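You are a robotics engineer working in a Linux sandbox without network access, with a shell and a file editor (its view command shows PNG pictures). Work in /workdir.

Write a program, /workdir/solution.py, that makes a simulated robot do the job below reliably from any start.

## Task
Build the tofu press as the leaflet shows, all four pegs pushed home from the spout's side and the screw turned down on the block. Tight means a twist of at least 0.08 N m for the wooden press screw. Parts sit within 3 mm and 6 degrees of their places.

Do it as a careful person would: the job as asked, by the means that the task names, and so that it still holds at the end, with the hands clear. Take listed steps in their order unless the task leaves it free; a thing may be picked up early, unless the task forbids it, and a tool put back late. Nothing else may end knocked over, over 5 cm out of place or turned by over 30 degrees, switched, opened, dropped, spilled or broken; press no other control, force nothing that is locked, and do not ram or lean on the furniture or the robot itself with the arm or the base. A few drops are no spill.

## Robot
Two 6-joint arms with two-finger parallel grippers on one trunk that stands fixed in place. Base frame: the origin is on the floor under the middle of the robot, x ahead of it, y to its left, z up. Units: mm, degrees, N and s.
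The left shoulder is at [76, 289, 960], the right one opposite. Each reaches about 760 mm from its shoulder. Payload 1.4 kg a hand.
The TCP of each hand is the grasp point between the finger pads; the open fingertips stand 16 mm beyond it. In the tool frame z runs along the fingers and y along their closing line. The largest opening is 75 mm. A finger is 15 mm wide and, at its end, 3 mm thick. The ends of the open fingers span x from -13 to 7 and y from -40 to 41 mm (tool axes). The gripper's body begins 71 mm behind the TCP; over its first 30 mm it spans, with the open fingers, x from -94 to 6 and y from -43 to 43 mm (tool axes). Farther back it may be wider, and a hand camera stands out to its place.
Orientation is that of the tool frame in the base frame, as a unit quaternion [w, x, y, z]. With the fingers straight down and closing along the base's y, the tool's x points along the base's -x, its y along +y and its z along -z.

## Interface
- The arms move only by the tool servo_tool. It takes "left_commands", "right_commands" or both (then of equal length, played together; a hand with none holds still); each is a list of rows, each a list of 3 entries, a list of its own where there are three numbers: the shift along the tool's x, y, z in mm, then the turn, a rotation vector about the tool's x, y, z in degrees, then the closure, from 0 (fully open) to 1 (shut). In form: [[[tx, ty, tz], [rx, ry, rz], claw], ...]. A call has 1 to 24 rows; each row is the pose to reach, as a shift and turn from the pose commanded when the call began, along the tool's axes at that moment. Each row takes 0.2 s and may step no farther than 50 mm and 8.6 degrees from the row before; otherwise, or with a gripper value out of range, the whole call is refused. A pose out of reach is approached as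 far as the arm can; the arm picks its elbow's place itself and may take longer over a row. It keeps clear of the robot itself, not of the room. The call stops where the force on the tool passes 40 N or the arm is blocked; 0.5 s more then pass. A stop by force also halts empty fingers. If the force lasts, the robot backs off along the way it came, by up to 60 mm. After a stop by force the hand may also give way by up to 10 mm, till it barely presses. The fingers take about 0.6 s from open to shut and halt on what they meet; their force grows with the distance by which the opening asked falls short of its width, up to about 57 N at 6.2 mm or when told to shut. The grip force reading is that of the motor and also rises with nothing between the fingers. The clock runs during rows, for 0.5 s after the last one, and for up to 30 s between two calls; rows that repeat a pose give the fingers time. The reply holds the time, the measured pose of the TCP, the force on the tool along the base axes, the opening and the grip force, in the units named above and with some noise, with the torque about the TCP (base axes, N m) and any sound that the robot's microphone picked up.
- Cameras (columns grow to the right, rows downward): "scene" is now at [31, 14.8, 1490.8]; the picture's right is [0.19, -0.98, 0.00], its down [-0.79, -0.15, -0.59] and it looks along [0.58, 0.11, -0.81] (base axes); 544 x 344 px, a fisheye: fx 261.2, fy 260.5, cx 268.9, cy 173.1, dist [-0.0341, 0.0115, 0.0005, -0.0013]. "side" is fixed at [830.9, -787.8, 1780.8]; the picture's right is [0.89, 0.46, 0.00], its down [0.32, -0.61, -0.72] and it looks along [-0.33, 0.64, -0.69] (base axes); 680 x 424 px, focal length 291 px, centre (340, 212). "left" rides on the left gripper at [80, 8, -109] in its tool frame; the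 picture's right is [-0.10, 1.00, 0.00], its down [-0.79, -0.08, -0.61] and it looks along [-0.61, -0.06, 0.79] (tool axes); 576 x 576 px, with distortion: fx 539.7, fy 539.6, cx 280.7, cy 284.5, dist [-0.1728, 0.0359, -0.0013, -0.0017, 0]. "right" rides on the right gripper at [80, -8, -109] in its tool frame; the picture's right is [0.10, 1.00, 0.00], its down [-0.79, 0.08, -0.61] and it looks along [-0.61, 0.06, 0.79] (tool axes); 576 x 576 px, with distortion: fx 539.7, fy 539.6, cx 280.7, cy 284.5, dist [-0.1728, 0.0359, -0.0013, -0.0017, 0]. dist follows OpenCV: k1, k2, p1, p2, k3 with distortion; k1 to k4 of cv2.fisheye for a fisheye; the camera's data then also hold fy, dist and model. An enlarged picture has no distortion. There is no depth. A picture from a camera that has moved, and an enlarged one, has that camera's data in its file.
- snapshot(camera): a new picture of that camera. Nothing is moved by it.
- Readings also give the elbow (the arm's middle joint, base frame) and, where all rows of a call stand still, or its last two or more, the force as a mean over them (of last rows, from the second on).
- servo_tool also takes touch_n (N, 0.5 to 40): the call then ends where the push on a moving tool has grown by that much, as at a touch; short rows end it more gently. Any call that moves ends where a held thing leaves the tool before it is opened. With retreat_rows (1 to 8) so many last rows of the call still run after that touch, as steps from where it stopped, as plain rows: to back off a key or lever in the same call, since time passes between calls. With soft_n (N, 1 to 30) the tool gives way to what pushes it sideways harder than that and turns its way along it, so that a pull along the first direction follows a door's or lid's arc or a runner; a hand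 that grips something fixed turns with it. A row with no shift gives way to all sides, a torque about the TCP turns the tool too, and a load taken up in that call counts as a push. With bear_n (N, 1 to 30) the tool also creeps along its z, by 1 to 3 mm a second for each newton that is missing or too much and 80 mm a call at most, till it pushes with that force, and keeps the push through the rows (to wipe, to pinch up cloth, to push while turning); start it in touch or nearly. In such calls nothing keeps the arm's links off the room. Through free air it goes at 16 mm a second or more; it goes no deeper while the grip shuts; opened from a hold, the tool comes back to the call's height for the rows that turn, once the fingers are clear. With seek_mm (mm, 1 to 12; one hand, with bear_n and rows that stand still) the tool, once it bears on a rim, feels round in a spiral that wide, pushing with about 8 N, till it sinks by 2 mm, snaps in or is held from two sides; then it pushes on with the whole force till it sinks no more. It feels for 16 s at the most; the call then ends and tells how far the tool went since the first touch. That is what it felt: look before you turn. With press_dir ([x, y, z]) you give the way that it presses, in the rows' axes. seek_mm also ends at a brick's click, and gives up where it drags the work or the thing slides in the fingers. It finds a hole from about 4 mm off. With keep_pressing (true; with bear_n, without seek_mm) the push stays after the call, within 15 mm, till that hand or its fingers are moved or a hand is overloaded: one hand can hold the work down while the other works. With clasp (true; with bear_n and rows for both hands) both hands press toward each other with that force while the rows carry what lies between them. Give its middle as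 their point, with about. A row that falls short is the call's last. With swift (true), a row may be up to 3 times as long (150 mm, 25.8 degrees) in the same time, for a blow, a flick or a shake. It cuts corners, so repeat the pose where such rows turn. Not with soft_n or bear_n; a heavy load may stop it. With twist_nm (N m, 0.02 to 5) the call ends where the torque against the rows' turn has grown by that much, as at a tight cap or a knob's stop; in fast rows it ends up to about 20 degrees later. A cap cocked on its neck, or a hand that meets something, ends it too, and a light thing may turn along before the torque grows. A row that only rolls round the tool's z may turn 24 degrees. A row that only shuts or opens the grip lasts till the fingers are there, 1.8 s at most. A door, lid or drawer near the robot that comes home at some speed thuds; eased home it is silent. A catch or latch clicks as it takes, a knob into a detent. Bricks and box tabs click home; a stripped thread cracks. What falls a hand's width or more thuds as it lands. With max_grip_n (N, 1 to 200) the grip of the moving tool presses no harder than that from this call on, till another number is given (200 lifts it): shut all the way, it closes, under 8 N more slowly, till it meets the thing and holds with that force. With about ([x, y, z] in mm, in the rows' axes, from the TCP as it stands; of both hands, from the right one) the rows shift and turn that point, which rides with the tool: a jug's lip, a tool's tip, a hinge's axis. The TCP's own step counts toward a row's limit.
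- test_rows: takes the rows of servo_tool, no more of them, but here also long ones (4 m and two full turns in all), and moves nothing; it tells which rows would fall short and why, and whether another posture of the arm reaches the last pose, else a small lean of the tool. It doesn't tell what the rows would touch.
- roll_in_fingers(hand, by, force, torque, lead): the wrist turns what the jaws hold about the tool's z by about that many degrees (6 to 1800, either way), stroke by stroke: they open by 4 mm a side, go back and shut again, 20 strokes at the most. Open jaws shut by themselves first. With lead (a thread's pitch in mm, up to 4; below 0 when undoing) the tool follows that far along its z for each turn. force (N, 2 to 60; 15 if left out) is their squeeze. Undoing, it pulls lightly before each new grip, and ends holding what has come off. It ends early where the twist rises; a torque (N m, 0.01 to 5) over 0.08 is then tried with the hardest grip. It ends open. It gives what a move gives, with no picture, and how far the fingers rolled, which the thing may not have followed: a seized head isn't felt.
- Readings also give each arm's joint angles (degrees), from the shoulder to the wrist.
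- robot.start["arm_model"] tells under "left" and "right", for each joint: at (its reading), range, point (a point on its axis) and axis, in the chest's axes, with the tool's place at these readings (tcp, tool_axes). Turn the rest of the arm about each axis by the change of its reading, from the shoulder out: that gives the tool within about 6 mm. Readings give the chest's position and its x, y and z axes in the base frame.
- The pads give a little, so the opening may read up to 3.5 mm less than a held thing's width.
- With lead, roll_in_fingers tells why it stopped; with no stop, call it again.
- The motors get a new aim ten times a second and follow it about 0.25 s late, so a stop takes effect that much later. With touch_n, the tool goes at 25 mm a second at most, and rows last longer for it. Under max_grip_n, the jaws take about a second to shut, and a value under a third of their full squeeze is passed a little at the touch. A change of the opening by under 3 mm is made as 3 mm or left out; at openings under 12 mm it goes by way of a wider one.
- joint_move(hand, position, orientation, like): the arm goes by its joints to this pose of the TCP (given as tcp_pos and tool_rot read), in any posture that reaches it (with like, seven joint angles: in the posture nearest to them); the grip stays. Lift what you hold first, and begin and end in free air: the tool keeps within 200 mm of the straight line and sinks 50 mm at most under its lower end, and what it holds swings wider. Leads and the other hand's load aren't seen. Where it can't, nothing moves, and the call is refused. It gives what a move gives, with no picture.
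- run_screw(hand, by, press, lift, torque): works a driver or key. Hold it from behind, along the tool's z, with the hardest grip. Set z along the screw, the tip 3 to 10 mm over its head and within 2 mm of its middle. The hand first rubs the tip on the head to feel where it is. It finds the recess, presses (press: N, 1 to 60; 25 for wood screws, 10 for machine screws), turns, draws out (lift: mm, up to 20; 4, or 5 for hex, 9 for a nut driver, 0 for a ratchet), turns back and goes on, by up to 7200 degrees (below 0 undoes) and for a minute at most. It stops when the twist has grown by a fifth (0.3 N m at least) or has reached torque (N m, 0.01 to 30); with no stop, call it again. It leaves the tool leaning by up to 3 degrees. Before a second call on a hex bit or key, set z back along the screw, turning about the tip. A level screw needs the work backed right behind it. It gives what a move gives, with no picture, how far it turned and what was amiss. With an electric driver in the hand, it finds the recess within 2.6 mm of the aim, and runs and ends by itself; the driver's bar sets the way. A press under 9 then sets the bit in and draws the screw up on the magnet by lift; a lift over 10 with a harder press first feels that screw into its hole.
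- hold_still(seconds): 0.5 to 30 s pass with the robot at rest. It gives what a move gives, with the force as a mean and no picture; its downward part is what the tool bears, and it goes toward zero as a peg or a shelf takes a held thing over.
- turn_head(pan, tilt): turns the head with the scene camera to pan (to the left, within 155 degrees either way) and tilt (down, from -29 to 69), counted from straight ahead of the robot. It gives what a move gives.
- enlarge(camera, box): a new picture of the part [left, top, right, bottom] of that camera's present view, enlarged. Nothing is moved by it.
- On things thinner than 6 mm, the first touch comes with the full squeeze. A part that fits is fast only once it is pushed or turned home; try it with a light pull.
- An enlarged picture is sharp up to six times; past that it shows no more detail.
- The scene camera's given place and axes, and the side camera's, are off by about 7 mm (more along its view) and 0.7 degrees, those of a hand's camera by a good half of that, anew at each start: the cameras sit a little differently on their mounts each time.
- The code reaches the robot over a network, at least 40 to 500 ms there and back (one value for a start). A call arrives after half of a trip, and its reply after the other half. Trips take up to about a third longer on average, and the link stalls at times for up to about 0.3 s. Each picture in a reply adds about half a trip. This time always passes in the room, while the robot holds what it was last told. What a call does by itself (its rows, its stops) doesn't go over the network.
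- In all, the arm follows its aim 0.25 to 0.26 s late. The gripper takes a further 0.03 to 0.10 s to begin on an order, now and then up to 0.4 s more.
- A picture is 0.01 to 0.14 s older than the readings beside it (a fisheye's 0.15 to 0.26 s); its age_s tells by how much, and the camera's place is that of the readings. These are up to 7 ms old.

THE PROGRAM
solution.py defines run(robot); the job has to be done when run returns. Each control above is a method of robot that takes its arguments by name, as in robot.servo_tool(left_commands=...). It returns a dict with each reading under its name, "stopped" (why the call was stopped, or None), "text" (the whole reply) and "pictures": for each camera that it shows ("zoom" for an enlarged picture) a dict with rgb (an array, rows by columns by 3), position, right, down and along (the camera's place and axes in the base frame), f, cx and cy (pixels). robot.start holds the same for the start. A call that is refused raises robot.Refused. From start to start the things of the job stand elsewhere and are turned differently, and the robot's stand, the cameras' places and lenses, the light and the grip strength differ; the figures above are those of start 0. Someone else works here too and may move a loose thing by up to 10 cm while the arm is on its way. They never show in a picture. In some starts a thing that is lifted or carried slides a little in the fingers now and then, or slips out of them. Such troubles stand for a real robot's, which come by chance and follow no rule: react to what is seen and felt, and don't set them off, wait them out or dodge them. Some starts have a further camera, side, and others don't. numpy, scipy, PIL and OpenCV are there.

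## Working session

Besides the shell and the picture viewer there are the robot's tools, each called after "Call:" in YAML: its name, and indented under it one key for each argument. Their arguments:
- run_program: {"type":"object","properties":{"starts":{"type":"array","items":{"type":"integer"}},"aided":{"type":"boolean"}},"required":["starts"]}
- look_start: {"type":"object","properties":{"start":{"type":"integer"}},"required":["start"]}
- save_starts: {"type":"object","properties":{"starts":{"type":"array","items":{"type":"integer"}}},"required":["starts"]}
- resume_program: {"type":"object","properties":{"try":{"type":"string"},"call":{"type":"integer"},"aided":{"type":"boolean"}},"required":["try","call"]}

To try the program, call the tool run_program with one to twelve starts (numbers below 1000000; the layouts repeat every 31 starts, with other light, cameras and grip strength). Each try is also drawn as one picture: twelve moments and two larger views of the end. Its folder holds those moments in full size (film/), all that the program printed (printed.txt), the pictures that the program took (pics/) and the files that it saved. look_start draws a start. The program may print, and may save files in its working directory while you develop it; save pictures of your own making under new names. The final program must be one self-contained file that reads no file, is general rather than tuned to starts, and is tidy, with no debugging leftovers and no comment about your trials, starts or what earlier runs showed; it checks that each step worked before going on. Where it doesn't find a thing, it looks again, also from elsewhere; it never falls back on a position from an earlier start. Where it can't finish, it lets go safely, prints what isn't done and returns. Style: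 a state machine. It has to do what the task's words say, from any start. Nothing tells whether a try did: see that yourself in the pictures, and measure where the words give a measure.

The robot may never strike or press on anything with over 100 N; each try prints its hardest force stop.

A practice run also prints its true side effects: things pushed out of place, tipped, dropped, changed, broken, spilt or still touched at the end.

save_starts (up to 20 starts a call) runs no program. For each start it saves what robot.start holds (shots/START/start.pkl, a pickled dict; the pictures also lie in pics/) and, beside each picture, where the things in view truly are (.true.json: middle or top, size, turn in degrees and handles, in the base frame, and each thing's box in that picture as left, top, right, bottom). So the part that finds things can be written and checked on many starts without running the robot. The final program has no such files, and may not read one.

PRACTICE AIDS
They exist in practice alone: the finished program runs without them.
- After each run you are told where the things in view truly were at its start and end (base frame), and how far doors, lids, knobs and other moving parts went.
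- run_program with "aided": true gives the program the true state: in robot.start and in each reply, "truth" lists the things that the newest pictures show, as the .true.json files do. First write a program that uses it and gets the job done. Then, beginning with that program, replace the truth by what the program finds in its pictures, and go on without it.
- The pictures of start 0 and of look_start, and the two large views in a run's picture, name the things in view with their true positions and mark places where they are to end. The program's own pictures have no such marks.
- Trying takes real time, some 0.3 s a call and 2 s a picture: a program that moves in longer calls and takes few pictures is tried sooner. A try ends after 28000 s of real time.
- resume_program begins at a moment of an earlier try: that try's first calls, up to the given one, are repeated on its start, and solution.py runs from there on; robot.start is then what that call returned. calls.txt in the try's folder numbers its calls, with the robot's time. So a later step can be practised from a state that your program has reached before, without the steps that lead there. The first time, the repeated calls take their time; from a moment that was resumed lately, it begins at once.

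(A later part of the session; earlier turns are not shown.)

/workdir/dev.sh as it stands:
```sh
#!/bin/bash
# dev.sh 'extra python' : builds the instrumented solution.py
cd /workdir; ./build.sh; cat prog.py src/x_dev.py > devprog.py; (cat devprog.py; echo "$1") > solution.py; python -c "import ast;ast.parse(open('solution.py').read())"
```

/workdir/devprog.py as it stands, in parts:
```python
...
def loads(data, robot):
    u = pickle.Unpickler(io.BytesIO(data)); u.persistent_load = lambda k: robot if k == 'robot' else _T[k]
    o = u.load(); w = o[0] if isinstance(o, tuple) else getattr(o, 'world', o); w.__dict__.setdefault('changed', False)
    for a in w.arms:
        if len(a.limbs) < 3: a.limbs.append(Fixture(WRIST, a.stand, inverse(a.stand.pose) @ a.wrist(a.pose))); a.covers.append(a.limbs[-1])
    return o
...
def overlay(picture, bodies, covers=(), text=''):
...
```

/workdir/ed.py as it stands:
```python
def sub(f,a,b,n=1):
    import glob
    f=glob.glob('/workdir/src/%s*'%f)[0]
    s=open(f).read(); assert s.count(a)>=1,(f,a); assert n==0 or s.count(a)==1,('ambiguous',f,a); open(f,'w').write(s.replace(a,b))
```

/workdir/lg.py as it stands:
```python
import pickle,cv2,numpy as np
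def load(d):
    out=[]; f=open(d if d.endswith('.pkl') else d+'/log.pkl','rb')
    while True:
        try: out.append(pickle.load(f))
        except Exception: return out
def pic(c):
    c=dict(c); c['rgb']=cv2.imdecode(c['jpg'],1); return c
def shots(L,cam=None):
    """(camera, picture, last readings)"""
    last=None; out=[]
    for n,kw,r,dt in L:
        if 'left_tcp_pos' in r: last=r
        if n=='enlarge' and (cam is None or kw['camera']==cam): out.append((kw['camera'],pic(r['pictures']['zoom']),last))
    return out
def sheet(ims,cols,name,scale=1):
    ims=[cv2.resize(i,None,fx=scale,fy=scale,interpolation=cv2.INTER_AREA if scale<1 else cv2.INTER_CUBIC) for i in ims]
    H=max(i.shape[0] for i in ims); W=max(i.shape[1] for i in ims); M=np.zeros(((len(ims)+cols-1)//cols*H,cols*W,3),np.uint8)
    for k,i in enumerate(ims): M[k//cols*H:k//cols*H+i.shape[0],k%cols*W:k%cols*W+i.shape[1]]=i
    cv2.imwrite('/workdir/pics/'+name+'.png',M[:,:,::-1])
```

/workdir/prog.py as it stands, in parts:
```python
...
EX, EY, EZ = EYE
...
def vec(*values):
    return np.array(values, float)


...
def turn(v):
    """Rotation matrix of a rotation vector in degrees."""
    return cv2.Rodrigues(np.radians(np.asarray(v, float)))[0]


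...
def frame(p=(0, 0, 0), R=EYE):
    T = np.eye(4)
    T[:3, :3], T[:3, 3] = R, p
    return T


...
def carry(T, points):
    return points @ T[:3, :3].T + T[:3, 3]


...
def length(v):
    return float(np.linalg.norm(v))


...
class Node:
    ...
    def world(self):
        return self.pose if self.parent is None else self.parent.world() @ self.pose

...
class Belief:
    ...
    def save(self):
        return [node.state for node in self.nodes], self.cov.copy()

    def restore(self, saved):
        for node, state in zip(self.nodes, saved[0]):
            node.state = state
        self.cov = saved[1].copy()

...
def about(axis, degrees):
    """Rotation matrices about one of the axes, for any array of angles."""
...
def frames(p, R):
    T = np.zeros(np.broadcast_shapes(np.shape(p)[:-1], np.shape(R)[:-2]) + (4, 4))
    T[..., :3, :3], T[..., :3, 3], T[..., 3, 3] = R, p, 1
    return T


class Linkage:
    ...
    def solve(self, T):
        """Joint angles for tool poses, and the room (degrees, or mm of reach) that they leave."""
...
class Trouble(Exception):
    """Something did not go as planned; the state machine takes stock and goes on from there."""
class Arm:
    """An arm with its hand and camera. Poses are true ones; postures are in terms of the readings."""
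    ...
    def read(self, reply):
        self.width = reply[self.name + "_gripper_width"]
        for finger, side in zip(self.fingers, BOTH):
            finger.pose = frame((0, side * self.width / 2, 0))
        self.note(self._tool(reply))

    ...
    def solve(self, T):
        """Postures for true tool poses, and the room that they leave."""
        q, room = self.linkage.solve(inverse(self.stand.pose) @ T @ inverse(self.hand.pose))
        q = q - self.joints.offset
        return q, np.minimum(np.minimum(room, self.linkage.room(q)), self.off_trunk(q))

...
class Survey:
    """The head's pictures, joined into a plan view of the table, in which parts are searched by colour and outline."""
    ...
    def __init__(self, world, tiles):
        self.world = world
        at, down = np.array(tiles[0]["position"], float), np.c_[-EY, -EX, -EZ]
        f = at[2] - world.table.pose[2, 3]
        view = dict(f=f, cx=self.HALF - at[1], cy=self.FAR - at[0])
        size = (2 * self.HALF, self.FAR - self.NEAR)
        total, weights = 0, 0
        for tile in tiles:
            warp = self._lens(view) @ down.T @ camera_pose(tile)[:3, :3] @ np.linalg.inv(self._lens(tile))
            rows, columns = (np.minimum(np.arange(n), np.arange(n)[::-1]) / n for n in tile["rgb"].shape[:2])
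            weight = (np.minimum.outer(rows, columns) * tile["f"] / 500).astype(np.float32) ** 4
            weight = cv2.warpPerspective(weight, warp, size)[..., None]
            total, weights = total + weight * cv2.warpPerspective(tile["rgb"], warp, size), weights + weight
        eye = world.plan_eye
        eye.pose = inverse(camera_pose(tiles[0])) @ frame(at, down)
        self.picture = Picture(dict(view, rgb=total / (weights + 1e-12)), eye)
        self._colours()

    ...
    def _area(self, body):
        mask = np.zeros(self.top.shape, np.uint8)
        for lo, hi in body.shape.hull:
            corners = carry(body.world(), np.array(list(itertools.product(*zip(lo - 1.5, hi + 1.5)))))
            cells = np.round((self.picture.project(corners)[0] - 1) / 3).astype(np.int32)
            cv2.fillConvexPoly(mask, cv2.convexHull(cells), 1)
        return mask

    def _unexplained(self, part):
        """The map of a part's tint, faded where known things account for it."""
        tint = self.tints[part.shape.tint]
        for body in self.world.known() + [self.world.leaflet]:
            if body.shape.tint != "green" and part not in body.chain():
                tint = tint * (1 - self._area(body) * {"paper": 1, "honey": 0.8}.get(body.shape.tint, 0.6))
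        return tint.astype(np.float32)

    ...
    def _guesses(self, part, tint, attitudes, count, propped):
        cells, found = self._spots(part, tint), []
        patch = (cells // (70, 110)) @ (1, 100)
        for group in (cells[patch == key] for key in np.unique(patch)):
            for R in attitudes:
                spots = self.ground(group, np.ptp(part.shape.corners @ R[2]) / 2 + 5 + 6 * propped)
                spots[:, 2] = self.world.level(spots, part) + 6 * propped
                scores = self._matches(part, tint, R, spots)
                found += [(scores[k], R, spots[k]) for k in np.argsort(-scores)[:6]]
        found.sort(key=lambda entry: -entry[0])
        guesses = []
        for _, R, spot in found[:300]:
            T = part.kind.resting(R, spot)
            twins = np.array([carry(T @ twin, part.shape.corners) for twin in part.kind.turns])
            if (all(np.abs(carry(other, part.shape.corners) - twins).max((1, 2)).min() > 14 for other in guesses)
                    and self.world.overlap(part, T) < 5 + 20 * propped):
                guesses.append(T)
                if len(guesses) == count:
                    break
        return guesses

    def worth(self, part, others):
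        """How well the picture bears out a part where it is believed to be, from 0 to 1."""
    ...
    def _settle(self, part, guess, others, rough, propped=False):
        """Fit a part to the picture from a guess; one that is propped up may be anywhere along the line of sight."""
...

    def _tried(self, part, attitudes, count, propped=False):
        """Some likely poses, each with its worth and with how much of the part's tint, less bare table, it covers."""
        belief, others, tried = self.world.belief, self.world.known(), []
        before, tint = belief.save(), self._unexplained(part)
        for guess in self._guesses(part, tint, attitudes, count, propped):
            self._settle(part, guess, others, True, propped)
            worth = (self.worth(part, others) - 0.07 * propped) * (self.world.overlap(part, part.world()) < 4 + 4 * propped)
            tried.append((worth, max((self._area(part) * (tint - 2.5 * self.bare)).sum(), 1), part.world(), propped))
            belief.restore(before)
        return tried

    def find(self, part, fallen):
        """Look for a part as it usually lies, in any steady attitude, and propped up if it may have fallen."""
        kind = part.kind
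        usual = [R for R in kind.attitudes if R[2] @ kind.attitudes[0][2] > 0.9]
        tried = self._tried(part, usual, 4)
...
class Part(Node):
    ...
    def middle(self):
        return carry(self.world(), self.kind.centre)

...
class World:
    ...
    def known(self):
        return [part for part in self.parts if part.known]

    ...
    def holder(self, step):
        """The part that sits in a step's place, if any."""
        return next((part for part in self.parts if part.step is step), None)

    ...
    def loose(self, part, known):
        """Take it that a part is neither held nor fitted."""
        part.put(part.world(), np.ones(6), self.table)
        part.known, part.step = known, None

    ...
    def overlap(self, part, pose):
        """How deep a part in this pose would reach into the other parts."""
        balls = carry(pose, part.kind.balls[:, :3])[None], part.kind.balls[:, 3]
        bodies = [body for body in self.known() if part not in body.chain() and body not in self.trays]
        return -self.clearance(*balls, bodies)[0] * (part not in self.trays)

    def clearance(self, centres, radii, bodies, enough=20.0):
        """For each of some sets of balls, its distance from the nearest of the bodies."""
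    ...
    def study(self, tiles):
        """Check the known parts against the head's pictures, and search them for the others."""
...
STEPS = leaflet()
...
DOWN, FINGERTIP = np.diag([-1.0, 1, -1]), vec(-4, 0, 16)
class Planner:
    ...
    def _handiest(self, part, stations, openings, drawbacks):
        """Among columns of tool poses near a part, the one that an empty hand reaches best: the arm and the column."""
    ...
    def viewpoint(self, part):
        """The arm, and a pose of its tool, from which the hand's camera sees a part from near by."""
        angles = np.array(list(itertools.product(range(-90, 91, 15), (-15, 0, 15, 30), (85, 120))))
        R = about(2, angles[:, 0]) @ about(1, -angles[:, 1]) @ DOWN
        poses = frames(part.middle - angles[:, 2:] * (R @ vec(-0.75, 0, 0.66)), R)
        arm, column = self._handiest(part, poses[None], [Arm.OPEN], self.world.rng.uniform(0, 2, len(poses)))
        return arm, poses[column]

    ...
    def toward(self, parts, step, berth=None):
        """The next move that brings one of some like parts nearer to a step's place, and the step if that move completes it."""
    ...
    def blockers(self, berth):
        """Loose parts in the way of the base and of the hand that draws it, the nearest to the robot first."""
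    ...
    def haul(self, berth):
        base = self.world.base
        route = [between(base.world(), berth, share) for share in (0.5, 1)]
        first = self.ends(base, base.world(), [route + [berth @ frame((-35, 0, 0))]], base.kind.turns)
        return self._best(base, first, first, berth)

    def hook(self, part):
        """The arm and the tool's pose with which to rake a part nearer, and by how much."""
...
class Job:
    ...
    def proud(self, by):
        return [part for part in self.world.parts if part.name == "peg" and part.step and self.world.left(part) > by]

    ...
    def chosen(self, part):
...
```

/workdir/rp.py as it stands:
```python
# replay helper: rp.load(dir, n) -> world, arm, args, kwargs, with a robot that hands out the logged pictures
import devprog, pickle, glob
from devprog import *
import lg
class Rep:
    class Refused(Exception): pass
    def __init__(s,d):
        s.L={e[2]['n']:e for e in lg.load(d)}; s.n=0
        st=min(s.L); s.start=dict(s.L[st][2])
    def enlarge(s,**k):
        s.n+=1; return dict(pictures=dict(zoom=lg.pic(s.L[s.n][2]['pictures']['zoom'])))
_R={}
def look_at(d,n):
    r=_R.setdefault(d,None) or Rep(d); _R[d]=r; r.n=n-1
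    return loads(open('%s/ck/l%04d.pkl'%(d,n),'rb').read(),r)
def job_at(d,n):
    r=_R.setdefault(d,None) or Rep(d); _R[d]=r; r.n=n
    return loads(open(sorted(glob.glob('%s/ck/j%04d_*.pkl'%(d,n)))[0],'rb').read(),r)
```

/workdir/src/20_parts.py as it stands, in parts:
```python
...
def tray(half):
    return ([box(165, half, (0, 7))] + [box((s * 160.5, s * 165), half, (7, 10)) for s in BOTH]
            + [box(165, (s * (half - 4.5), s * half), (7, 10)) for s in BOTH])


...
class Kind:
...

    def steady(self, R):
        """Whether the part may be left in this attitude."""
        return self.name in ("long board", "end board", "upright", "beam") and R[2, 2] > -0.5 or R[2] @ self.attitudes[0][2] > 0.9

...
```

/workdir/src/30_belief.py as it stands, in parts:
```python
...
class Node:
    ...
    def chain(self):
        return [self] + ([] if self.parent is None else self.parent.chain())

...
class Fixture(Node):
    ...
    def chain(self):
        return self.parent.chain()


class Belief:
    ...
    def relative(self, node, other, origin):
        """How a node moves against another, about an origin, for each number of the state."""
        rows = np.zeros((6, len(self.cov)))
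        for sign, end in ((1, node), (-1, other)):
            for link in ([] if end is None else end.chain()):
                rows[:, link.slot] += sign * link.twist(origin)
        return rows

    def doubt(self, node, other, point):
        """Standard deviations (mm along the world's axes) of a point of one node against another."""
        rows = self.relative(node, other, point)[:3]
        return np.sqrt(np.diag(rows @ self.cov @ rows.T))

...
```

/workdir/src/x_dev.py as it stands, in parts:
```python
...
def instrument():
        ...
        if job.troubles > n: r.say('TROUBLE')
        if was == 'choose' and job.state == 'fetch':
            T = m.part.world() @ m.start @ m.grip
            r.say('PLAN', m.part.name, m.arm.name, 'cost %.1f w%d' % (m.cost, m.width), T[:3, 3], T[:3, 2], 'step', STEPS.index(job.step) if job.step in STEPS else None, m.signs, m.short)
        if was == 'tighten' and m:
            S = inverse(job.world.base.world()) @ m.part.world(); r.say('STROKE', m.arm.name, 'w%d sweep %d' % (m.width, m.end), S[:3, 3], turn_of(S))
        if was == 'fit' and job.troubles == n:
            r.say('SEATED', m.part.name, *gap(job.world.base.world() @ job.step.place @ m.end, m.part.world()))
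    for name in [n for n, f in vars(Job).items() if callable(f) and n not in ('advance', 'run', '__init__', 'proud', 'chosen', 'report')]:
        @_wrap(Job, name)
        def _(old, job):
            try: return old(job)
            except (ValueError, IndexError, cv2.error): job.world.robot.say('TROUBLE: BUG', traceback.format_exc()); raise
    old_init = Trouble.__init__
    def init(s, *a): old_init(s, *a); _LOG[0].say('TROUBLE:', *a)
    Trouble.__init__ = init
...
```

```bash
cd /workdir; for d in runs/016_* runs/017_*; do echo "== $d $(tail -1 $d/printed.txt | cut -c1-70)"; grep -h "TROUBLE:\|SOUND" $d/dev.txt | cut -c1-110 | head -5; done 2>&1 | head -120
```

```text
== runs/016_start3 steps 15 troubles 0 calls 964 clock 1714.0 cpu 130
== runs/016_start32 steps 15 troubles 0 calls 1153 clock 1810.5 cpu 188
== runs/016_start33 steps 1 troubles 6 calls 296 clock 506.9 cpu 95
  61  130.1 TROUBLE: the base is not where it was expected
 259  476.8 TROUBLE: the end board does not go in
 278  506.9 TROUBLE: no long board is found
 284  506.9 TROUBLE: the long board is out of reach
 290  506.9 TROUBLE: the long board is out of reach
== runs/016_start35 steps 15 troubles 0 calls 764 clock 1300.4 cpu 100
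== runs/016_start36 steps 14 troubles 6 calls 700 clock 1104.6 cpu 239
 607 1092.3 TROUBLE: the screw is not where it was expected
 628 1104.6 TROUBLE: no screw is found
 646 1104.6 TROUBLE: no screw is found
 664 1104.6 TROUBLE: no screw is found
 682 1104.6 TROUBLE: no screw is found
== runs/016_start37 steps 15 troubles 2 calls 1115 clock 1807.2 cpu 186
 193  325.4 TROUBLE: the end board does not go in
 592  999.2 TROUBLE: the right arm was stopped: stopped in row 10 (right hand): the force on the tool passed i
== runs/016_start38 steps 9 troubles 6 calls 905 clock 1629.4 cpu 161
 451  840.1 TROUBLE: the peg does not go in
 539  995.5 TROUBLE: the peg does not go in
 632 1155.8 TROUBLE: the peg does not go in
 723 1315.4 TROUBLE: the peg does not go in
 817 1475.8 TROUBLE: the peg does not go in
== runs/016_start39 steps 4 troubles 6 calls 210 clock 316.0 cpu 60
 177  307.6 TROUBLE: the grate is out of reach
 186  316.0 TROUBLE: the grate is out of reach
 192  316.0 TROUBLE: the grate is out of reach
 198  316.0 TROUBLE: the grate is out of reach
 204  316.0 TROUBLE: the grate is out of reach
== runs/016_start40 steps 15 troubles 1 calls 1193 clock 1821.3 cpu 148
 942 1456.3 TROUBLE: the screw is not where it was expected
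== runs/016_start41 steps 15 troubles 2 calls 1034 clock 1841.9 cpu 169
 436  814.1 TROUBLE: the peg does not go in
 463  866.9 TROUBLE: the peg is not where it was expected
== runs/016_start43 steps 15 troubles 2 calls 845 clock 1509.0 cpu 149
 398  720.9 TROUBLE: the peg does not go in
 500  896.4 TROUBLE: the peg does not go in
== runs/016_start45 steps 15 troubles 4 calls 1116 clock 1803.0 cpu 150
 280  479.5 SOUND heard: thud
 281  480.4 TROUBLE: the right arm was stopped: stopped in row 6 (right hand): the held thing left the tool; t
 338  570.5 TROUBLE: the right arm was stopped: stopped in row 6 (right hand): the held thing left the tool; t
 350  586.0 TROUBLE: the upright is not where it was expected
 498  836.0 TROUBLE: the peg does not go in
== runs/017_start33 steps 15 troubles 2 calls 979 clock 1681.3 cpu 232
 611 1077.0 TROUBLE: the screw is not where it was expected
 623 1097.3 TROUBLE: the screw is not where it was expected
== runs/017_start34 steps 1 troubles 6 calls 159 clock 301.2 cpu 160
  98  222.0 TROUBLE: the left arm was stopped: stopped in row 6 (left hand): the held thing left the tool; the
 131  290.1 TROUBLE: the long board is out of reach
 141  301.2 TROUBLE: the long board is out of reach
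 147  301.2 TROUBLE: the long board is out of reach
 153  301.2 TROUBLE: the long board is out of reach
== runs/017_start36 steps 15 troubles 2 calls 1296 clock 2266.3 cpu 204
 276  503.5 TROUBLE: the end board does not go in
 405  717.6 TROUBLE: the right arm was stopped: stopped in row 4 (right hand): the held thing left the tool; t
== runs/017_start38 steps 15 troubles 0 calls 1036 clock 1840.2 cpu 184
== runs/017_start39 steps 15 troubles 0 calls 993 clock 1677.5 cpu 180
== runs/017_start42 steps 14 troubles 6 calls 658 clock 1198.7 cpu 203
 124  273.6 TROUBLE: the long board does not go in
 512  958.1 TROUBLE: the beam is out of reach
 607 1106.4 TROUBLE: the left hand has met something on its way to the screw
 624 1135.9 TROUBLE: the left hand has met something on its way to the screw
 641 1166.7 TROUBLE: the left hand has met something on its way to the screw
== runs/017_start44 steps 15 troubles 5 calls 1424 clock 2408.5 cpu 373
 239  422.9 TROUBLE: the end board does not go in
 365  626.7 TROUBLE: the end board does not go in
 481  820.3 TROUBLE: the end board does not go in
 760 1277.4 TROUBLE: the peg is not where it was expected
 774 1313.4 TROUBLE: the peg is not where it was expected
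== runs/017_start46 steps 15 troubles 0 calls 1024 clock 1652.8 cpu 165
== runs/017_start47 steps 9 troubles 6 calls 516 clock 957.8 cpu 178
 198  358.7 TROUBLE: the end board does not go in
 460  811.2 TROUBLE: the peg is not where it was expected
 474  835.4 TROUBLE: the peg is not where it was expected
 488  876.5 TROUBLE: the peg is not where it was expected
 502  916.7 TROUBLE: the peg is not where it was expected
== runs/017_start48 steps 15 troubles 1 calls 975 clock 2088.4 cpu 252
 637 1363.8 TROUBLE: the screw is not where it was expected
== runs/017_start49 steps 15 troubles 2 calls 940 clock 1551.2 cpu 196
 243  417.3 TROUBLE: the upright is out of reach
 253  439.3 TROUBLE: the upright is out of reach
== runs/017_start50 steps 15 troubles 1 calls 1066 clock 1787.9 cpu 186
 215  388.7 TROUBLE: the grate does not go in
```

```bash
cd /workdir; cat ed.py; python - <<'E'
from ed import sub
sub('50','max((self._area(part) * (tint - 2.5 * self.bare)).sum(), 1)','max((self._area(part) * tint).sum(), 1)')
sub('50','''        before, tint = belief.save(), self._unexplained(part)
        for guess in self._guesses(part, tint, attitudes, count, propped):
''','''        before, tint = belief.save(), self._unexplained(part)
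        guesses = self._guesses(part, tint, attitudes, count, propped)
        tint -= 2.5 * self.bare * (part in self.world.trays)
        for guess in guesses:
''')
sub('50','how much of the part\'s tint, less bare table, it covers."""','how much of the part\'s tint it covers; bare table counts against a tray."""')
E
./dev.sh ''; python - <<'E'
from rp import *
r=Rep('runs/017_start34')
for k in range(102,106):
    for t in r.L[k][2].get('truth',[]):
        if 'long' in t['name'] or 'end' in t['name'] or 'side' in t['name']: print(k,{a:b for a,b in t.items() if a!='box'})
E
```

```text
def sub(f,a,b,n=1):
    import glob
    f=glob.glob('/workdir/src/%s*'%f)[0]
    s=open(f).read(); assert s.count(a)>=1,(f,a); assert n==0 or s.count(a)==1,('ambiguous',f,a); open(f,'w').write(s.replace(a,b))
102 {'name': 'long side board', 'centre': [670.0, 325.0, 781.0], 'size': [190.0, 12.0, 68.0], 'yaw': -90.0, 'tilt': 0, 'foot_top_z': [747.0, 815.0]}
102 {'name': 'long side board', 'centre': [592.0, 326.0, 777.0], 'size': [190.0, 12.0, 68.0], 'yaw': -90.0, 'tilt': 60, 'foot_top_z': [755.0, 799.0]}
102 {'name': 'short end board', 'centre': [556.0, 370.0, 778.0], 'size': [140.0, 12.0, 60.0], 'yaw': -90.0, 'tilt': 10, 'foot_top_z': [747.0, 808.0]}
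102 {'name': 'short end board', 'centre': [505.0, 370.0, 777.0], 'size': [140.0, 12.0, 60.0], 'yaw': -90.0, 'tilt': 0, 'foot_top_z': [747.0, 807.0]}
103 {'name': 'long side board', 'centre': [670.0, 325.0, 781.0], 'size': [190.0, 12.0, 68.0], 'yaw': -90.0, 'tilt': 0, 'foot_top_z': [747.0, 815.0]}
103 {'name': 'long side board', 'centre': [592.0, 326.0, 777.0], 'size': [190.0, 12.0, 68.0], 'yaw': -90.0, 'tilt': 60, 'foot_top_z': [755.0, 799.0]}
103 {'name': 'short end board', 'centre': [556.0, 370.0, 778.0], 'size': [140.0, 12.0, 60.0], 'yaw': -90.0, 'tilt': 10, 'foot_top_z': [747.0, 808.0]}
103 {'name': 'short end board', 'centre': [505.0, 370.0, 777.0], 'size': [140.0, 12.0, 60.0], 'yaw': -90.0, 'tilt': 0, 'foot_top_z': [747.0, 807.0]}
104 {'name': 'long side board', 'centre': [670.0, 325.0, 781.0], 'size': [190.0, 12.0, 68.0], 'yaw': -90.0, 'tilt': 0, 'foot_top_z': [747.0, 815.0]}
104 {'name': 'long side board', 'centre': [592.0, 326.0, 777.0], 'size': [190.0, 12.0, 68.0], 'yaw': -90.0, 'tilt': 60, 'foot_top_z': [755.0, 799.0]}
104 {'name': 'short end board', 'centre': [556.0, 370.0, 778.0], 'size': [140.0, 12.0, 60.0], 'yaw': -90.0, 'tilt': 10, 'foot_top_z': [747.0, 808.0]}
104 {'name': 'short end board', 'centre': [505.0, 370.0, 777.0], 'size': [140.0, 12.0, 60.0], 'yaw': -90.0, 'tilt': 0, 'foot_top_z': [747.0, 807.0]}
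105 {'name': 'long side board', 'centre': [670.0, 325.0, 781.0], 'size': [190.0, 12.0, 68.0], 'yaw': -90.0, 'tilt': 0, 'foot_top_z': [747.0, 815.0]}
105 {'name': 'long side board', 'centre': [592.0, 326.0, 777.0], 'size': [190.0, 12.0, 68.0], 'yaw': -90.0, 'tilt': 60, 'foot_top_z': [755.0, 799.0]}
105 {'name': 'short end board', 'centre': [556.0, 370.0, 778.0], 'size': [140.0, 12.0, 60.0], 'yaw': -90.0, 'tilt': 10, 'foot_top_z': [747.0, 808.0]}
105 {'name': 'short end board', 'centre': [505.0, 370.0, 777.0], 'size': [140.0, 12.0, 60.0], 'yaw': -90.0, 'tilt': 0, 'foot_top_z': [747.0, 807.0]}
```

```bash
cd /workdir; cat > g9.py <<'E'
from rp import *
import lg,sys,time
d='runs/017_start34'; r=Rep(d); n=105
w=loads(open(d+'/ck/s%04d.pkl'%n,'rb').read(),r)
tiles=[lg.pic(r.L[k][2]['pictures']['zoom']) for k in range(n-3,n+1)]
w.study(tiles); sv=Survey(w,tiles)
truth=r.L[105][2]['truth']
b=[x for x in truth if 'base' in x['name']]
for p in w.parts:
    if 'board' in p.name: print(p.name,p.known,p.middle,p.world()[2,:3]*100,p.parent.name)
p=min([p for p in w.parts if p.name=='long board'],key=lambda p:length(p.middle-(592,326,777)))
q=[x for x in w.parts if x.name=='long board' and x is not p][0]
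off=vec(670,325,781)-q.middle; print('off',off)
p.known=False; others=w.known(); before=w.belief.save(); ims=[]
for tilt in (-60,60,120,-120):
    R=turn(tilt*EY); T=frame(vec(592,326,777)-off-R@p.kind.centre,R)
    sv._settle(p,T,others,True,True)
    print(tilt,'worth %.2f'%sv.worth(p,others),'overlap',w.overlap(p,p.world()),p.middle+off,p.world()[2,:3]*100)
    ims.append(cv2.resize(overlay(sv.picture,[p],others)[60:330,250:620],None,fx=2,fy=2))
    w.belief.restore(before)
lg.sheet(ims,2,'m')
E
OMP_NUM_THREADS=1 python g9.py
```

```text
long board True [571.7 312.4 778. ] [  -0.   -0. -100.] table
long board True [662.7 324.5 777.9] [ -0.   0. 100.] table
end board True [498.6 371.2 774. ] [  0.   0. 100.] table
end board True [559.2 376.9 774. ] [  0.   0. 100.] table
off [7.3 0.5 3.1]
-60 worth 0.73 overlap 8.505678131589207 [590.  325.8 779.3] [86.9  0.2 49.5]
60 worth 0.19 overlap 5.842476683788277 [600.9 330.  777.9] [-93.1  -2.6  36.3]
120 worth 0.58 overlap 9.124429827912877 [589.4 325.7 779.9] [-86.8   0.3 -49.7]
-120 worth 0.33 overlap 6.625061512890511 [599.1 327.6 784. ] [ 95.7  -3.6 -28.9]
```

View /workdir/pics/m.png

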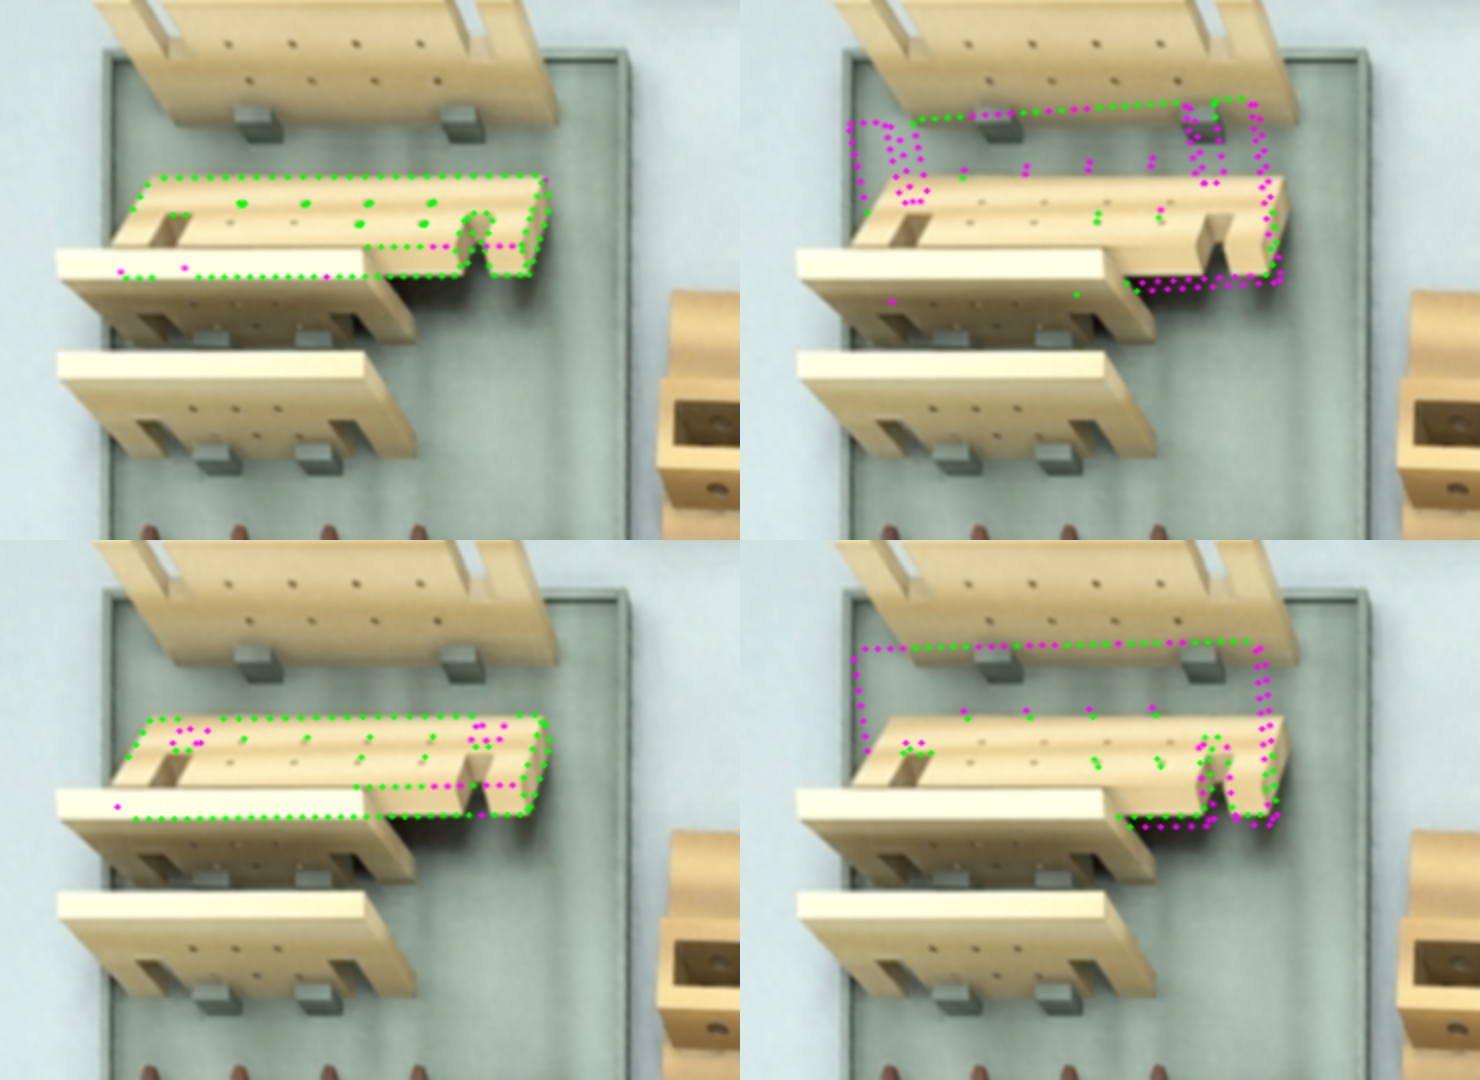

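```bash
cd /workdir; python - <<'E'
from ed import sub
sub('50','(self.world.overlap(part, part.world()) < 4 + 4 * propped)','(self.world.overlap(part, part.world()) < 4 + 8 * propped)')
E
./dev.sh ''; OMP_NUM_THREADS=1 python g8.py 017_start34 105
```

```text
   grate 18 1s 0.84/1112 0.84/1112 0.84/1112 0.83/1112
   long board 18 1s 0.40/1091 0.38/1119 0.37/1113 0.33/1025
   long board 72 2s 0.45/1126 0.43/1103 0.43/1129 0.40/1091 0.40/1091 0.38/1119
   end board 18 1s 0.59/907 0.59/907 0.58/907 0.57/906
   end board 72 2s 0.59/907 0.59/907 0.59/907 0.58/907 0.58/906 0.57/906
   end board 18 1s 0.41/647 0.34/639 0.34/640 0.29/539
   end board 72 2s 0.41/647 0.37/583 0.35/634 0.34/639 0.34/597 0.34/640
   block 2 0s 0.52/219 0.49/219
   long board 18 0s 0.41/1055 0.39/1080 0.38/1080 0.34/1003
   long board 72 1s 0.46/1091 0.44/1067 0.43/1094 0.41/1055 0.39/952 0.39/1080
   long board 576 7s 0.64/997 0.59/996 0.52/986 0.43/777 0.43/830 0.39/703
   end board 18 0s 0.59/942 0.59/942 0.58/942 0.58/941
   end board 72 1s 0.59/942 0.59/942 0.59/942 0.58/942 0.58/941 0.40/741
   end board 576 9s 0.54/942 0.52/942 0.49/942 0.47/942 0.33/764 0.32/938
   end board 18 1s 0.37/690 0.34/725 0.34/727 0.31/694
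   end board 72 2s 0.45/680 0.39/683 0.36/588 0.36/689 0.34/725 0.34/690
   end board 576 10s 0.42/661 0.39/463 0.36/496 0.33/357 0.33/295 0.32/432
105 43s
long board 0.65 [ 3.3  2.2 -3.7] up [-86.8   0.1  49.7] tilt 60
end board 0.51 [-44.7  19.2  26.5] up [ -0. 100.  -0.] tilt 10
```

```bash
cd /workdir; python - <<'E'
from ed import sub
sub('50','''    def _tried(self, part, attitudes, count, propped=False):
        """Some likely poses, each with its worth and with how much of the part's tint it covers; bare table counts against a tray."""
        belief, others, tried = self.world.belief, self.world.known(), []
        before, tint = belief.save(), self._unexplained(part)
        guesses = self._guesses(part, tint, attitudes, count, propped)
        tint -= 2.5 * self.bare * (part in self.world.trays)
        for guess in guesses:
            self._settle(part, guess, others, True, propped)
            worth = (self.worth(part, others) - 0.07 * propped) * (self.world.overlap(part, part.world()) < 4 + 8 * propped)
            tried.append((worth, max((self._area(part) * tint).sum(), 1), part.world(), propped))
''','''    def _tried(self, part, attitudes, count, propped=False):
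        """Some likely poses, each with its worth and with how much of the part's tint it covers.

        Bare table counts against a tray; being near the place where it was last seen counts for any part.
        """
        belief, others, tried = self.world.belief, self.world.known(), []
        before, tint, earlier = belief.save(), self._unexplained(part), self.earlier.get(part, [])
        guesses = self._guesses(part, tint, attitudes, count, propped) + earlier
        tint -= 2.5 * self.bare * (part in self.world.trays)
        for guess in guesses:
            self._settle(part, guess, others, True, propped)
            worth = self.worth(part, others) - 0.07 * propped + 0.06 * any(part.kind.apart(part.world(), T) < 18 for T in earlier)
            worth *= self.world.overlap(part, part.world()) < 4 + 8 * propped
            tried.append((worth, max((self._area(part) * tint).sum(), 1), part.world(), propped))
''')
sub('50','''            twins = np.array([carry(T @ twin, part.shape.corners) for twin in part.kind.turns])
            if (all(np.abs(carry(other, part.shape.corners) - twins).max((1, 2)).min() > 14 for other in guesses)
                    and self.world.overlap(part, T) < 5 + 20 * propped):
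''','''            if all(part.kind.apart(T, other) > 14 for other in guesses) and self.world.overlap(part, T) < 5 + 20 * propped:
''')
sub('20','''    def steady(self, R):''','''    def apart(self, a, b):
        """How far the part's corners are from one pose to another, or to the nearest that looks like it."""
        corners = np.c_[self.shape.corners, np.ones(8)].T
        return np.abs((a @ self.turns - b) @ corners).max((1, 2)).min()

    def steady(self, R):''')
sub('50','''        self.world = world
        at, down''','''        self.world, self.earlier = world, {part: [part.world()] for part in world.known()}
        at, down''')
E
./dev.sh ''; OMP_NUM_THREADS=1 python g8.py 017_start34 105 139 | grep -v "^   "
```

```text
105 53s
long board 0.76 [ 2.3  1.8 -2.7] up [-86.5  -0.1  50.1] tilt 60
end board 0.47 [-2.3 -1.5  0.6] up [-2.  21.8 97.6] tilt 10
139 48s
long board 0.80 [ 2.3  1.8 -2.6] up [-86.7  -0.1  49.8] tilt 60
end board 0.44 [  3.9   5.3 -12.7] up [-4.4 10.6 99.3] tilt 10
```

```bash
cd /workdir; python - <<'E'
from ed import sub
sub('80','''            for part in planner.blockers(berth)[:1]:
                step = next(step for step in STEPS if step.kind is part.kind and not world.holder(step))
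                self.move, self.step = planner.toward([part], step, berth)
                return self.chosen(part)
            self.move, self.step = planner.haul(berth), None
            if self.move:
''','''            self.step = None
            for part in planner.blockers(berth)[:1]:
                self.move = planner.away(part, berth)
                return self.chosen(part)
            self.move = planner.haul(berth)
            if self.move:
''')
sub('80','''    def chosen(self, part):
        if self.move:
            return "fetch"
        self.move = self.planner.hook(part)
        if self.move is None:
            self.planner.daring, part.known = min(self.planner.daring + 1, 3), False
            raise Trouble(f"the {part.name} is out of reach")
        return "rake"
''','''    def chosen(self, part):
        """Go on with the planned move. Without one, rake the part nearer; failing that too, clear a neighbour away."""
        planner = self.planner
        if self.move:
            return "fetch"
        self.move = planner.hook(part)
        if self.move:
            return "rake"
        for other in planner.neighbours(part) * (planner.daring > 1):
            self.move, self.step = planner.away(other, self.world.base.world()), None
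            if self.move:
                return "fetch"
        planner.daring, part.known = min(planner.daring + 1, 3), False
        raise Trouble(f"the {part.name} is out of reach")
''')
sub('60','''    def lane(self, berth=None):''','''    def away(self, part, berth):
        """A move that takes a loose part out of the way, to where it can be taken for its step."""
        step = next(step for step in STEPS if step.kind is part.kind and not self.world.holder(step))
        return self.toward([part], step, berth)[0]

    def lane(self, berth=None):''')
sub('60','''        loose = [part for part in world.known() if part.parent is world.table and part not in world.parts[:3]]
        return sorted((part for part in loose if world.clearance(carry(part.world(), part.kind.balls[:, :3])[None],
                                                                 part.kind.balls[:, 3], ghosts)[0] < 8),
                      key=lambda part: part.middle[0])
''','''        return sorted((part for part in world.lying() if world.spacing(part, part.world(), ghosts) < 8), key=lambda part: part.middle[0])

    def neighbours(self, part):
        """Loose parts that crowd a part, the closest first."""
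        spacings = {other: self.world.spacing(other, other.world(), [part]) for other in self.world.lying() if other is not part}
        return sorted((other for other in spacings if spacings[other] < 19), key=spacings.get)
''')
sub('55','''    def overlap(self, part, pose):
        """How deep a part in this pose would reach into the other parts."""
        balls = carry(pose, part.kind.balls[:, :3])[None], part.kind.balls[:, 3]
        bodies = [body for body in self.known() if part not in body.chain() and body not in self.trays]
        return -self.clearance(*balls, bodies)[0] * (part not in self.trays)
''','''    def spacing(self, part, pose, bodies):
        """How far a part in this pose would be from the nearest of some bodies."""
        return self.clearance(carry(pose, part.kind.balls[:, :3])[None], part.kind.balls[:, 3], bodies)[0]

    def overlap(self, part, pose):
        """How deep a part in this pose would reach into the other parts."""
        bodies = [body for body in self.known() if part not in body.chain() and body not in self.trays]
        return -self.spacing(part, pose, bodies) * (part not in self.trays)
''')
sub('55','''    def obstacles(self, part=None):''','''    def lying(self):
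        """The parts that lie about loose."""
        return [part for part in self.parts[3:] if part.known and part.parent is self.table]

    def obstacles(self, part=None):''')
sub('80','''parts = [part for part in world.known() if part.kind is step.kind and part.parent is world.table]''','''parts = [part for part in world.lying() if part.kind is step.kind]''')
# unused code
sub('60','''    def viewpoint(self, part):
        """The arm, and a pose of its tool, from which the hand's camera sees a part from near by."""
        angles = np.array(list(itertools.product(range(-90, 91, 15), (-15, 0, 15, 30), (85, 120))))
        R = about(2, angles[:, 0]) @ about(1, -angles[:, 1]) @ DOWN
        poses = frames(part.middle - angles[:, 2:] * (R @ vec(-0.75, 0, 0.66)), R)
        arm, column = self._handiest(part, poses[None], [Arm.OPEN], self.world.rng.uniform(0, 2, len(poses)))
        return arm, poses[column]

''','')
sub('30','''    def doubt(self, node, other, point):
        """Standard deviations (mm along the world's axes) of a point of one node against another."""
        rows = self.relative(node, other, point)[:3]
        return np.sqrt(np.diag(rows @ self.cov @ rows.T))

    def gain(self, information):
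        """Covariance after measurements with this information matrix."""
        cov = np.linalg.solve(np.eye(len(self.cov)) + self.cov @ information, self.cov)
        return (cov + cov.T) / 2

''','')
sub('80','''        if self.unsure or self.proud(min((2.1 if self.tight else 3.5 if self.strokes else 1.3) + 0.2 * self.pushes, 2.8 + (not self.tight))):
''','''        if self.unsure or self.proud(self.allowance()):
''')
sub('80','''    def start(self):''','''    def allowance(self):
        """How far a peg may stand out before it gets a push: more while the screw is under way, and after each push."""
        first, most = (2.1, 2.8) if self.tight else (3.5, 3.8) if self.strokes else (1.3, 3.8)
        return min(first + 0.2 * self.pushes, most)

    def start(self):''')
E
sed -i "s/'proud', 'chosen', 'report'/'proud', 'chosen', 'report', 'allowance'/" src/x_dev.py; grep -n "\.gain(\|\.doubt(" src/[0-9]*.py fake.py; sed -n 60,100p src/30_belief.py; ./dev.sh ''; (time ./ft.sh) 2>&1 | tail -70
```

```text
    def __init__(self, shape, parent, pose=np.eye(4)):
        self.shape, self.parent, self.pose = shape, parent, pose

    def chain(self):
        return self.parent.chain()


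class Belief:
    """One Kalman filter over the poses of the arms, the cameras and the parts."""

    def __init__(self):
        self.nodes, self.cov = [], np.zeros((0, 0))

    def add(self, node):
        self.nodes.append(node)
        self.cov = np.pad(self.cov, (0, 6))
        slot = np.arange(len(self.cov) - 6, len(self.cov))
        self.cov[slot, slot] = 1e-6
        return slot

    def save(self):
        return [node.state for node in self.nodes], self.cov.copy()

    def restore(self, saved):
        for node, state in zip(self.nodes, saved[0]):
            node.state = state
        self.cov = saved[1].copy()

    def nudge(self, step):
        for node in self.nodes:
            if step[node.slot].any():
                node.nudge(step[node.slot])

    def relative(self, node, other, origin):
        """How a node moves against another, about an origin, for each number of the state."""
        rows = np.zeros((6, len(self.cov)))
        for sign, end in ((1, node), (-1, other)):
            for link in ([] if end is None else end.chain()):
                rows[:, link.slot] += sign * link.twist(origin)
        return rows
stroke right 57 90 [ 0.5 -0.4 -0.8] 0.3s
cpu 40 sim 782 looks 176
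=== start 3
 3.5s grate      right cost  6.7 w14 from [377. -97. 757.] z[-0.  0. -1.] room 47 to [ 404. -520.  757.] z[ 0.  0. -1.] room 44 ASIDE
 3.7s screw      left  cost  6.8 w57 from [364. 128. 758.] z[-0.  0. -1.] room 50 to [405. 555. 758.] z[ 0.  0. -1.] room 27 ASIDE
 1.9s peg        left  cost  7.2 w16 from [382. 445. 764.] z[ 0.6 -0.  -0.8] room 32 to [419. -84. 794.] z[ 0.6 -0.  -0.8] room 58 short 12
stroke right 57 90 [ 0.6 -0.2 -0.8] 0.3s
cpu 30 sim 819 looks 181
=== start 6
 3.0s grate      right cost  7.1 w14 from [ 301. -219.  757.] z[-0.  0. -1.] room 25 to [ 334. -652.  757.] z[-0.  0. -1.] room 35 ASIDE
 3.5s upright    right cost  7.2 w34 from [ 555. -388.  766.] z[ 0.  0. -1.] room 19 to [ 314. -646.  759.] z[ 0. -0. -1.] room 41 ASIDE
 5.7s peg        right cost  7.6 w16 from [303. 150. 766.] z[-0.   0.3 -1. ] room 27 to [ 273. -672.  760.] z[ 0. -0. -1.] room 42 ASIDE
 3.5s peg        left  cost  6.4 w16 from [303. 198. 767.] z[-0. -0. -1.] room 27 to [392. 344. 760.] z[ 0. -0. -1.] room 52 ASIDE
 3.5s peg        left  cost  6.0 w16 from [303. 242. 767.] z[-0.  0. -1.] room 27 to [356. 404. 760.] z[ 0. -0. -1.] room 55 ASIDE
 3.1s screw      left  cost  6.8 w57 from [467. 373. 757.] z[-0.  0. -1.] room 41 to [412. 426. 758.] z[ 0.  0. -1.] room 25 ASIDE
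stroke right 17 150 [ 0.3 -0.4 -0.9] 0.5s
cpu 43 sim 927 looks 198
=== start 7
 3.3s screw      left  cost  7.4 w57 from [369. 186. 800.] z[ 0.7  0.3 -0.6] room 28 to [341. 582. 756.] z[ 0.6 -0.2 -0.8] room 22 ASIDE
 5.4s peg        left  cost  9.6 w16 from [363. 436. 768.] z[-0.  0. -1.] room 51 to [332. 500. 761.] z[ 0. -0. -1.] room 52 ASIDE
 1.5s peg        left  cost  7.1 w16 from [324. 500. 759.] z[ 0.6 -0.  -0.8] room 35 to [419. -95. 795.] z[ 0.6 -0.  -0.8] room 58 short 12
stroke right 57 90 [ 0.6 -0.2 -0.8] 0.4s
cpu 33 sim 830 looks 181
=== start 8
 3.7s screw      right cost  6.8 w57 from [399.  43. 754.] z[-0. -0. -1.] room 31 to [ 448. -470.  754.] z[-0.  0. -1.] room 44 ASIDE
 1.4s peg        left  cost  7.3 w16 from [387. 485. 760.] z[ 0.6 -0.  -0.8] room 40 to [418. -63. 791.] z[ 0.6 -0.  -0.8] room 59 short 12
stroke left 17 90 [-0.1 -0.6 -0.8] 0.3s
cpu 23 sim 799 looks 176
=== start 9
 3.0s screw      left  cost  6.8 w57 from [385.  50. 755.] z[ 0. -0. -1.] room 43 to [388. 498. 756.] z[ 0.  0. -1.] room 49 ASIDE
12.4s peg        left  cost 11.8 w16 from [378. 381. 765.] z[-0. -0. -1.] room 52 to [440. 440. 758.] z[ 0. -0. -1.] room 41 ASIDE
15.7s peg        left  cost  9.1 w16 from [430. 440. 755.] z[ 0.7 -0.  -0.7] room 38 to [ 426. -183.  790.] z[ 0.8  0.  -0.6] room 14 short 0
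stroke right 57 90 [ 0.5 -0.4 -0.8] 0.5s
cpu 49 sim 797 looks 178
=== start 10
 5.5s screw      left  cost  6.8 w57 from [327. -25. 757.] z[ 0.  0. -1.] room 41 to [364. 510. 757.] z[ 0.  0. -1.] room 51 ASIDE
 6.5s peg        left  cost 11.1 w16 from [349. 249. 766.] z[-0.  0. -1.] room 56 to [321. 448. 759.] z[-0. -0. -1.] room 55 ASIDE
 1.2s peg        left  cost  8.4 w16 from [312. 452. 756.] z[ 0.7 -0.2 -0.7] room 27 to [ 421. -181.  792.] z[ 0.8 -0.  -0.6] room 23 short 0
stroke right 57 90 [ 0.5 -0.4 -0.8] 0.3s
cpu 37 sim 792 looks 176
=== start 11
 1.0s peg        right cost  6.5 w16 from [343. 204. 762.] z[ 0.3  0.2 -0.9] room 31 to [ 430. -213.  789.] z[ 0.3  0.7 -0.7] room 43 short 12
 5.1s screw      right cost  7.7 w57 from [266. 140. 754.] z[-0.2  0.1 -1. ] room 20 to [ 370. -597.  754.] z[-0.1 -0.2 -1. ] room 23 ASIDE
stroke right 57 90 [ 0.4 -0.5 -0.8] 0.5s
cpu 30 sim 836 looks 180
=== start 13
 3.3s upright    right cost  3.4 w34 from [ 566. -322.  765.] z[ 0.   0.3 -0.9] room 23 to [ 396. -527.  826.] z[ 0.7  0.6 -0.3] room 20 ASIDE
 1.7s peg        left  cost  8.7 w16 from [409. 387. 762.] z[ 0.8 -0.  -0.6] room 24 to [ 420. -177.  792.] z[ 0.8 -0.  -0.6] room 29 short 0
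stroke right 57 90 [ 0.5 -0.4 -0.8] 0.5s
cpu 30 sim 836 looks 178
=== start 15
 1.9s peg        left  cost  7.3 w16 from [403. 434. 754.] z[ 0.6  0.  -0.8] room 35 to [423. -98. 784.] z[ 0.6 -0.  -0.8] room 57 short 12
 2.7s screw      left  cost  6.8 w57 from [462. 542. 747.] z[ 0. -0. -1.] room 23 to [408. 502. 748.] z[-0. -0. -1.] room 47 ASIDE
stroke right 57 90 [ 0.7 -0.4 -0.6] 0.4s
cpu 28 sim 820 looks 178
=== start 16
 5.8s peg        left  cost 11.1 w16 from [340. 395. 773.] z[-0. -0. -1.] room 55 to [356. 488. 765.] z[ 0. -0. -1.] room 50 ASIDE
 1.2s peg        left  cost  8.4 w16 from [346. 488. 762.] z[ 0.7 -0.  -0.7] room 29 to [ 423. -179.  798.] z[ 0.8  0.  -0.6] room 23 short 0
stroke right 57 90 [ 0.5 -0.4 -0.8] 0.5s
cpu 29 sim 784 looks 176
=== start 4
 3.5s grate      right cost  6.7 w14 from [ 377. -106.  751.] z[ 0.  0. -1.] room 49 to [ 404. -532.  751.] z[ 0.  0. -1.] room 43 ASIDE
 3.5s screw      left  cost  6.8 w57 from [440.  62. 751.] z[-0.  0. -1.] room 33 to [387. 586. 752.] z[ 0.  0. -1.] room 25 ASIDE
 1.9s peg        left  cost  7.3 w16 from [386. 439. 758.] z[ 0.6 -0.  -0.8] room 33 to [417. -93. 788.] z[ 0.6 -0.  -0.8] room 58 short 12
stroke right 57 90 [ 0.6 -0.3 -0.8] 0.4s
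cpu 33 sim 845 looks 181

real	3m39.074s
user	6m39.884s
sys	0m3.116s
```

```bash
cd /workdir; ls runs/017_start34/ck | grep ^j | tr '\n' ' '; sed -n 95,103p runs/017_start34/calls.txt | cut -c1-150; cp -r src src_bak5; ./dev.sh "RESUME='/workdir/runs/017_start34/ck/j0099_recover.pkl'
STOP=lambda job: job.troubles>=7 or sum(p.step is not None for p in job.world.parts)>=4"
```

```text
j0000_start.pkl j0008_calibrate.pkl j0021_choose.pkl j0021_fetch.pkl j0029_lay_down.pkl j0038_choose.pkl j0038_fetch.pkl j0047_lay_down.pkl j0055_choose.pkl j0055_fetch.pkl j0065_lay_down.pkl j0075_choose.pkl j0075_fetch.pkl j0083_drag.pkl j0088_choose.pkl j0088_fetch.pkl j0098_recover.pkl j0105_inspect.pkl j0107_choose.pkl j0107_fetch.pkl j0117_fit.pkl j0131_choose.pkl j0131_recover.pkl j0139_inspect.pkl j0141_choose.pkl j0141_recover.pkl j0145_inspect.pkl j0147_choose.pkl j0147_recover.pkl j0151_inspect.pkl j0153_choose.pkl j0153_recover.pkl j0157_inspect.pkl j0159_choose.pkl 95 218.1 s servo_tool
96 219.2 s servo_tool
97 221.1 s servo_tool
98 222.0 s joint_move
99 223.1 s servo_tool
100 225.2 s servo_tool
101 229.1 s servo_tool
102 229.2 s enlarge
103 229.4 s enlarge
```

```bash
cd /workdir; ./dev.sh "RESUME='/workdir/runs/017_start34/ck/j0098_recover.pkl'
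STOP=lambda job: job.troubles>=7 or sum(p.step is not None for p in job.world.parts)>=4"
```

```text
(no output)
```

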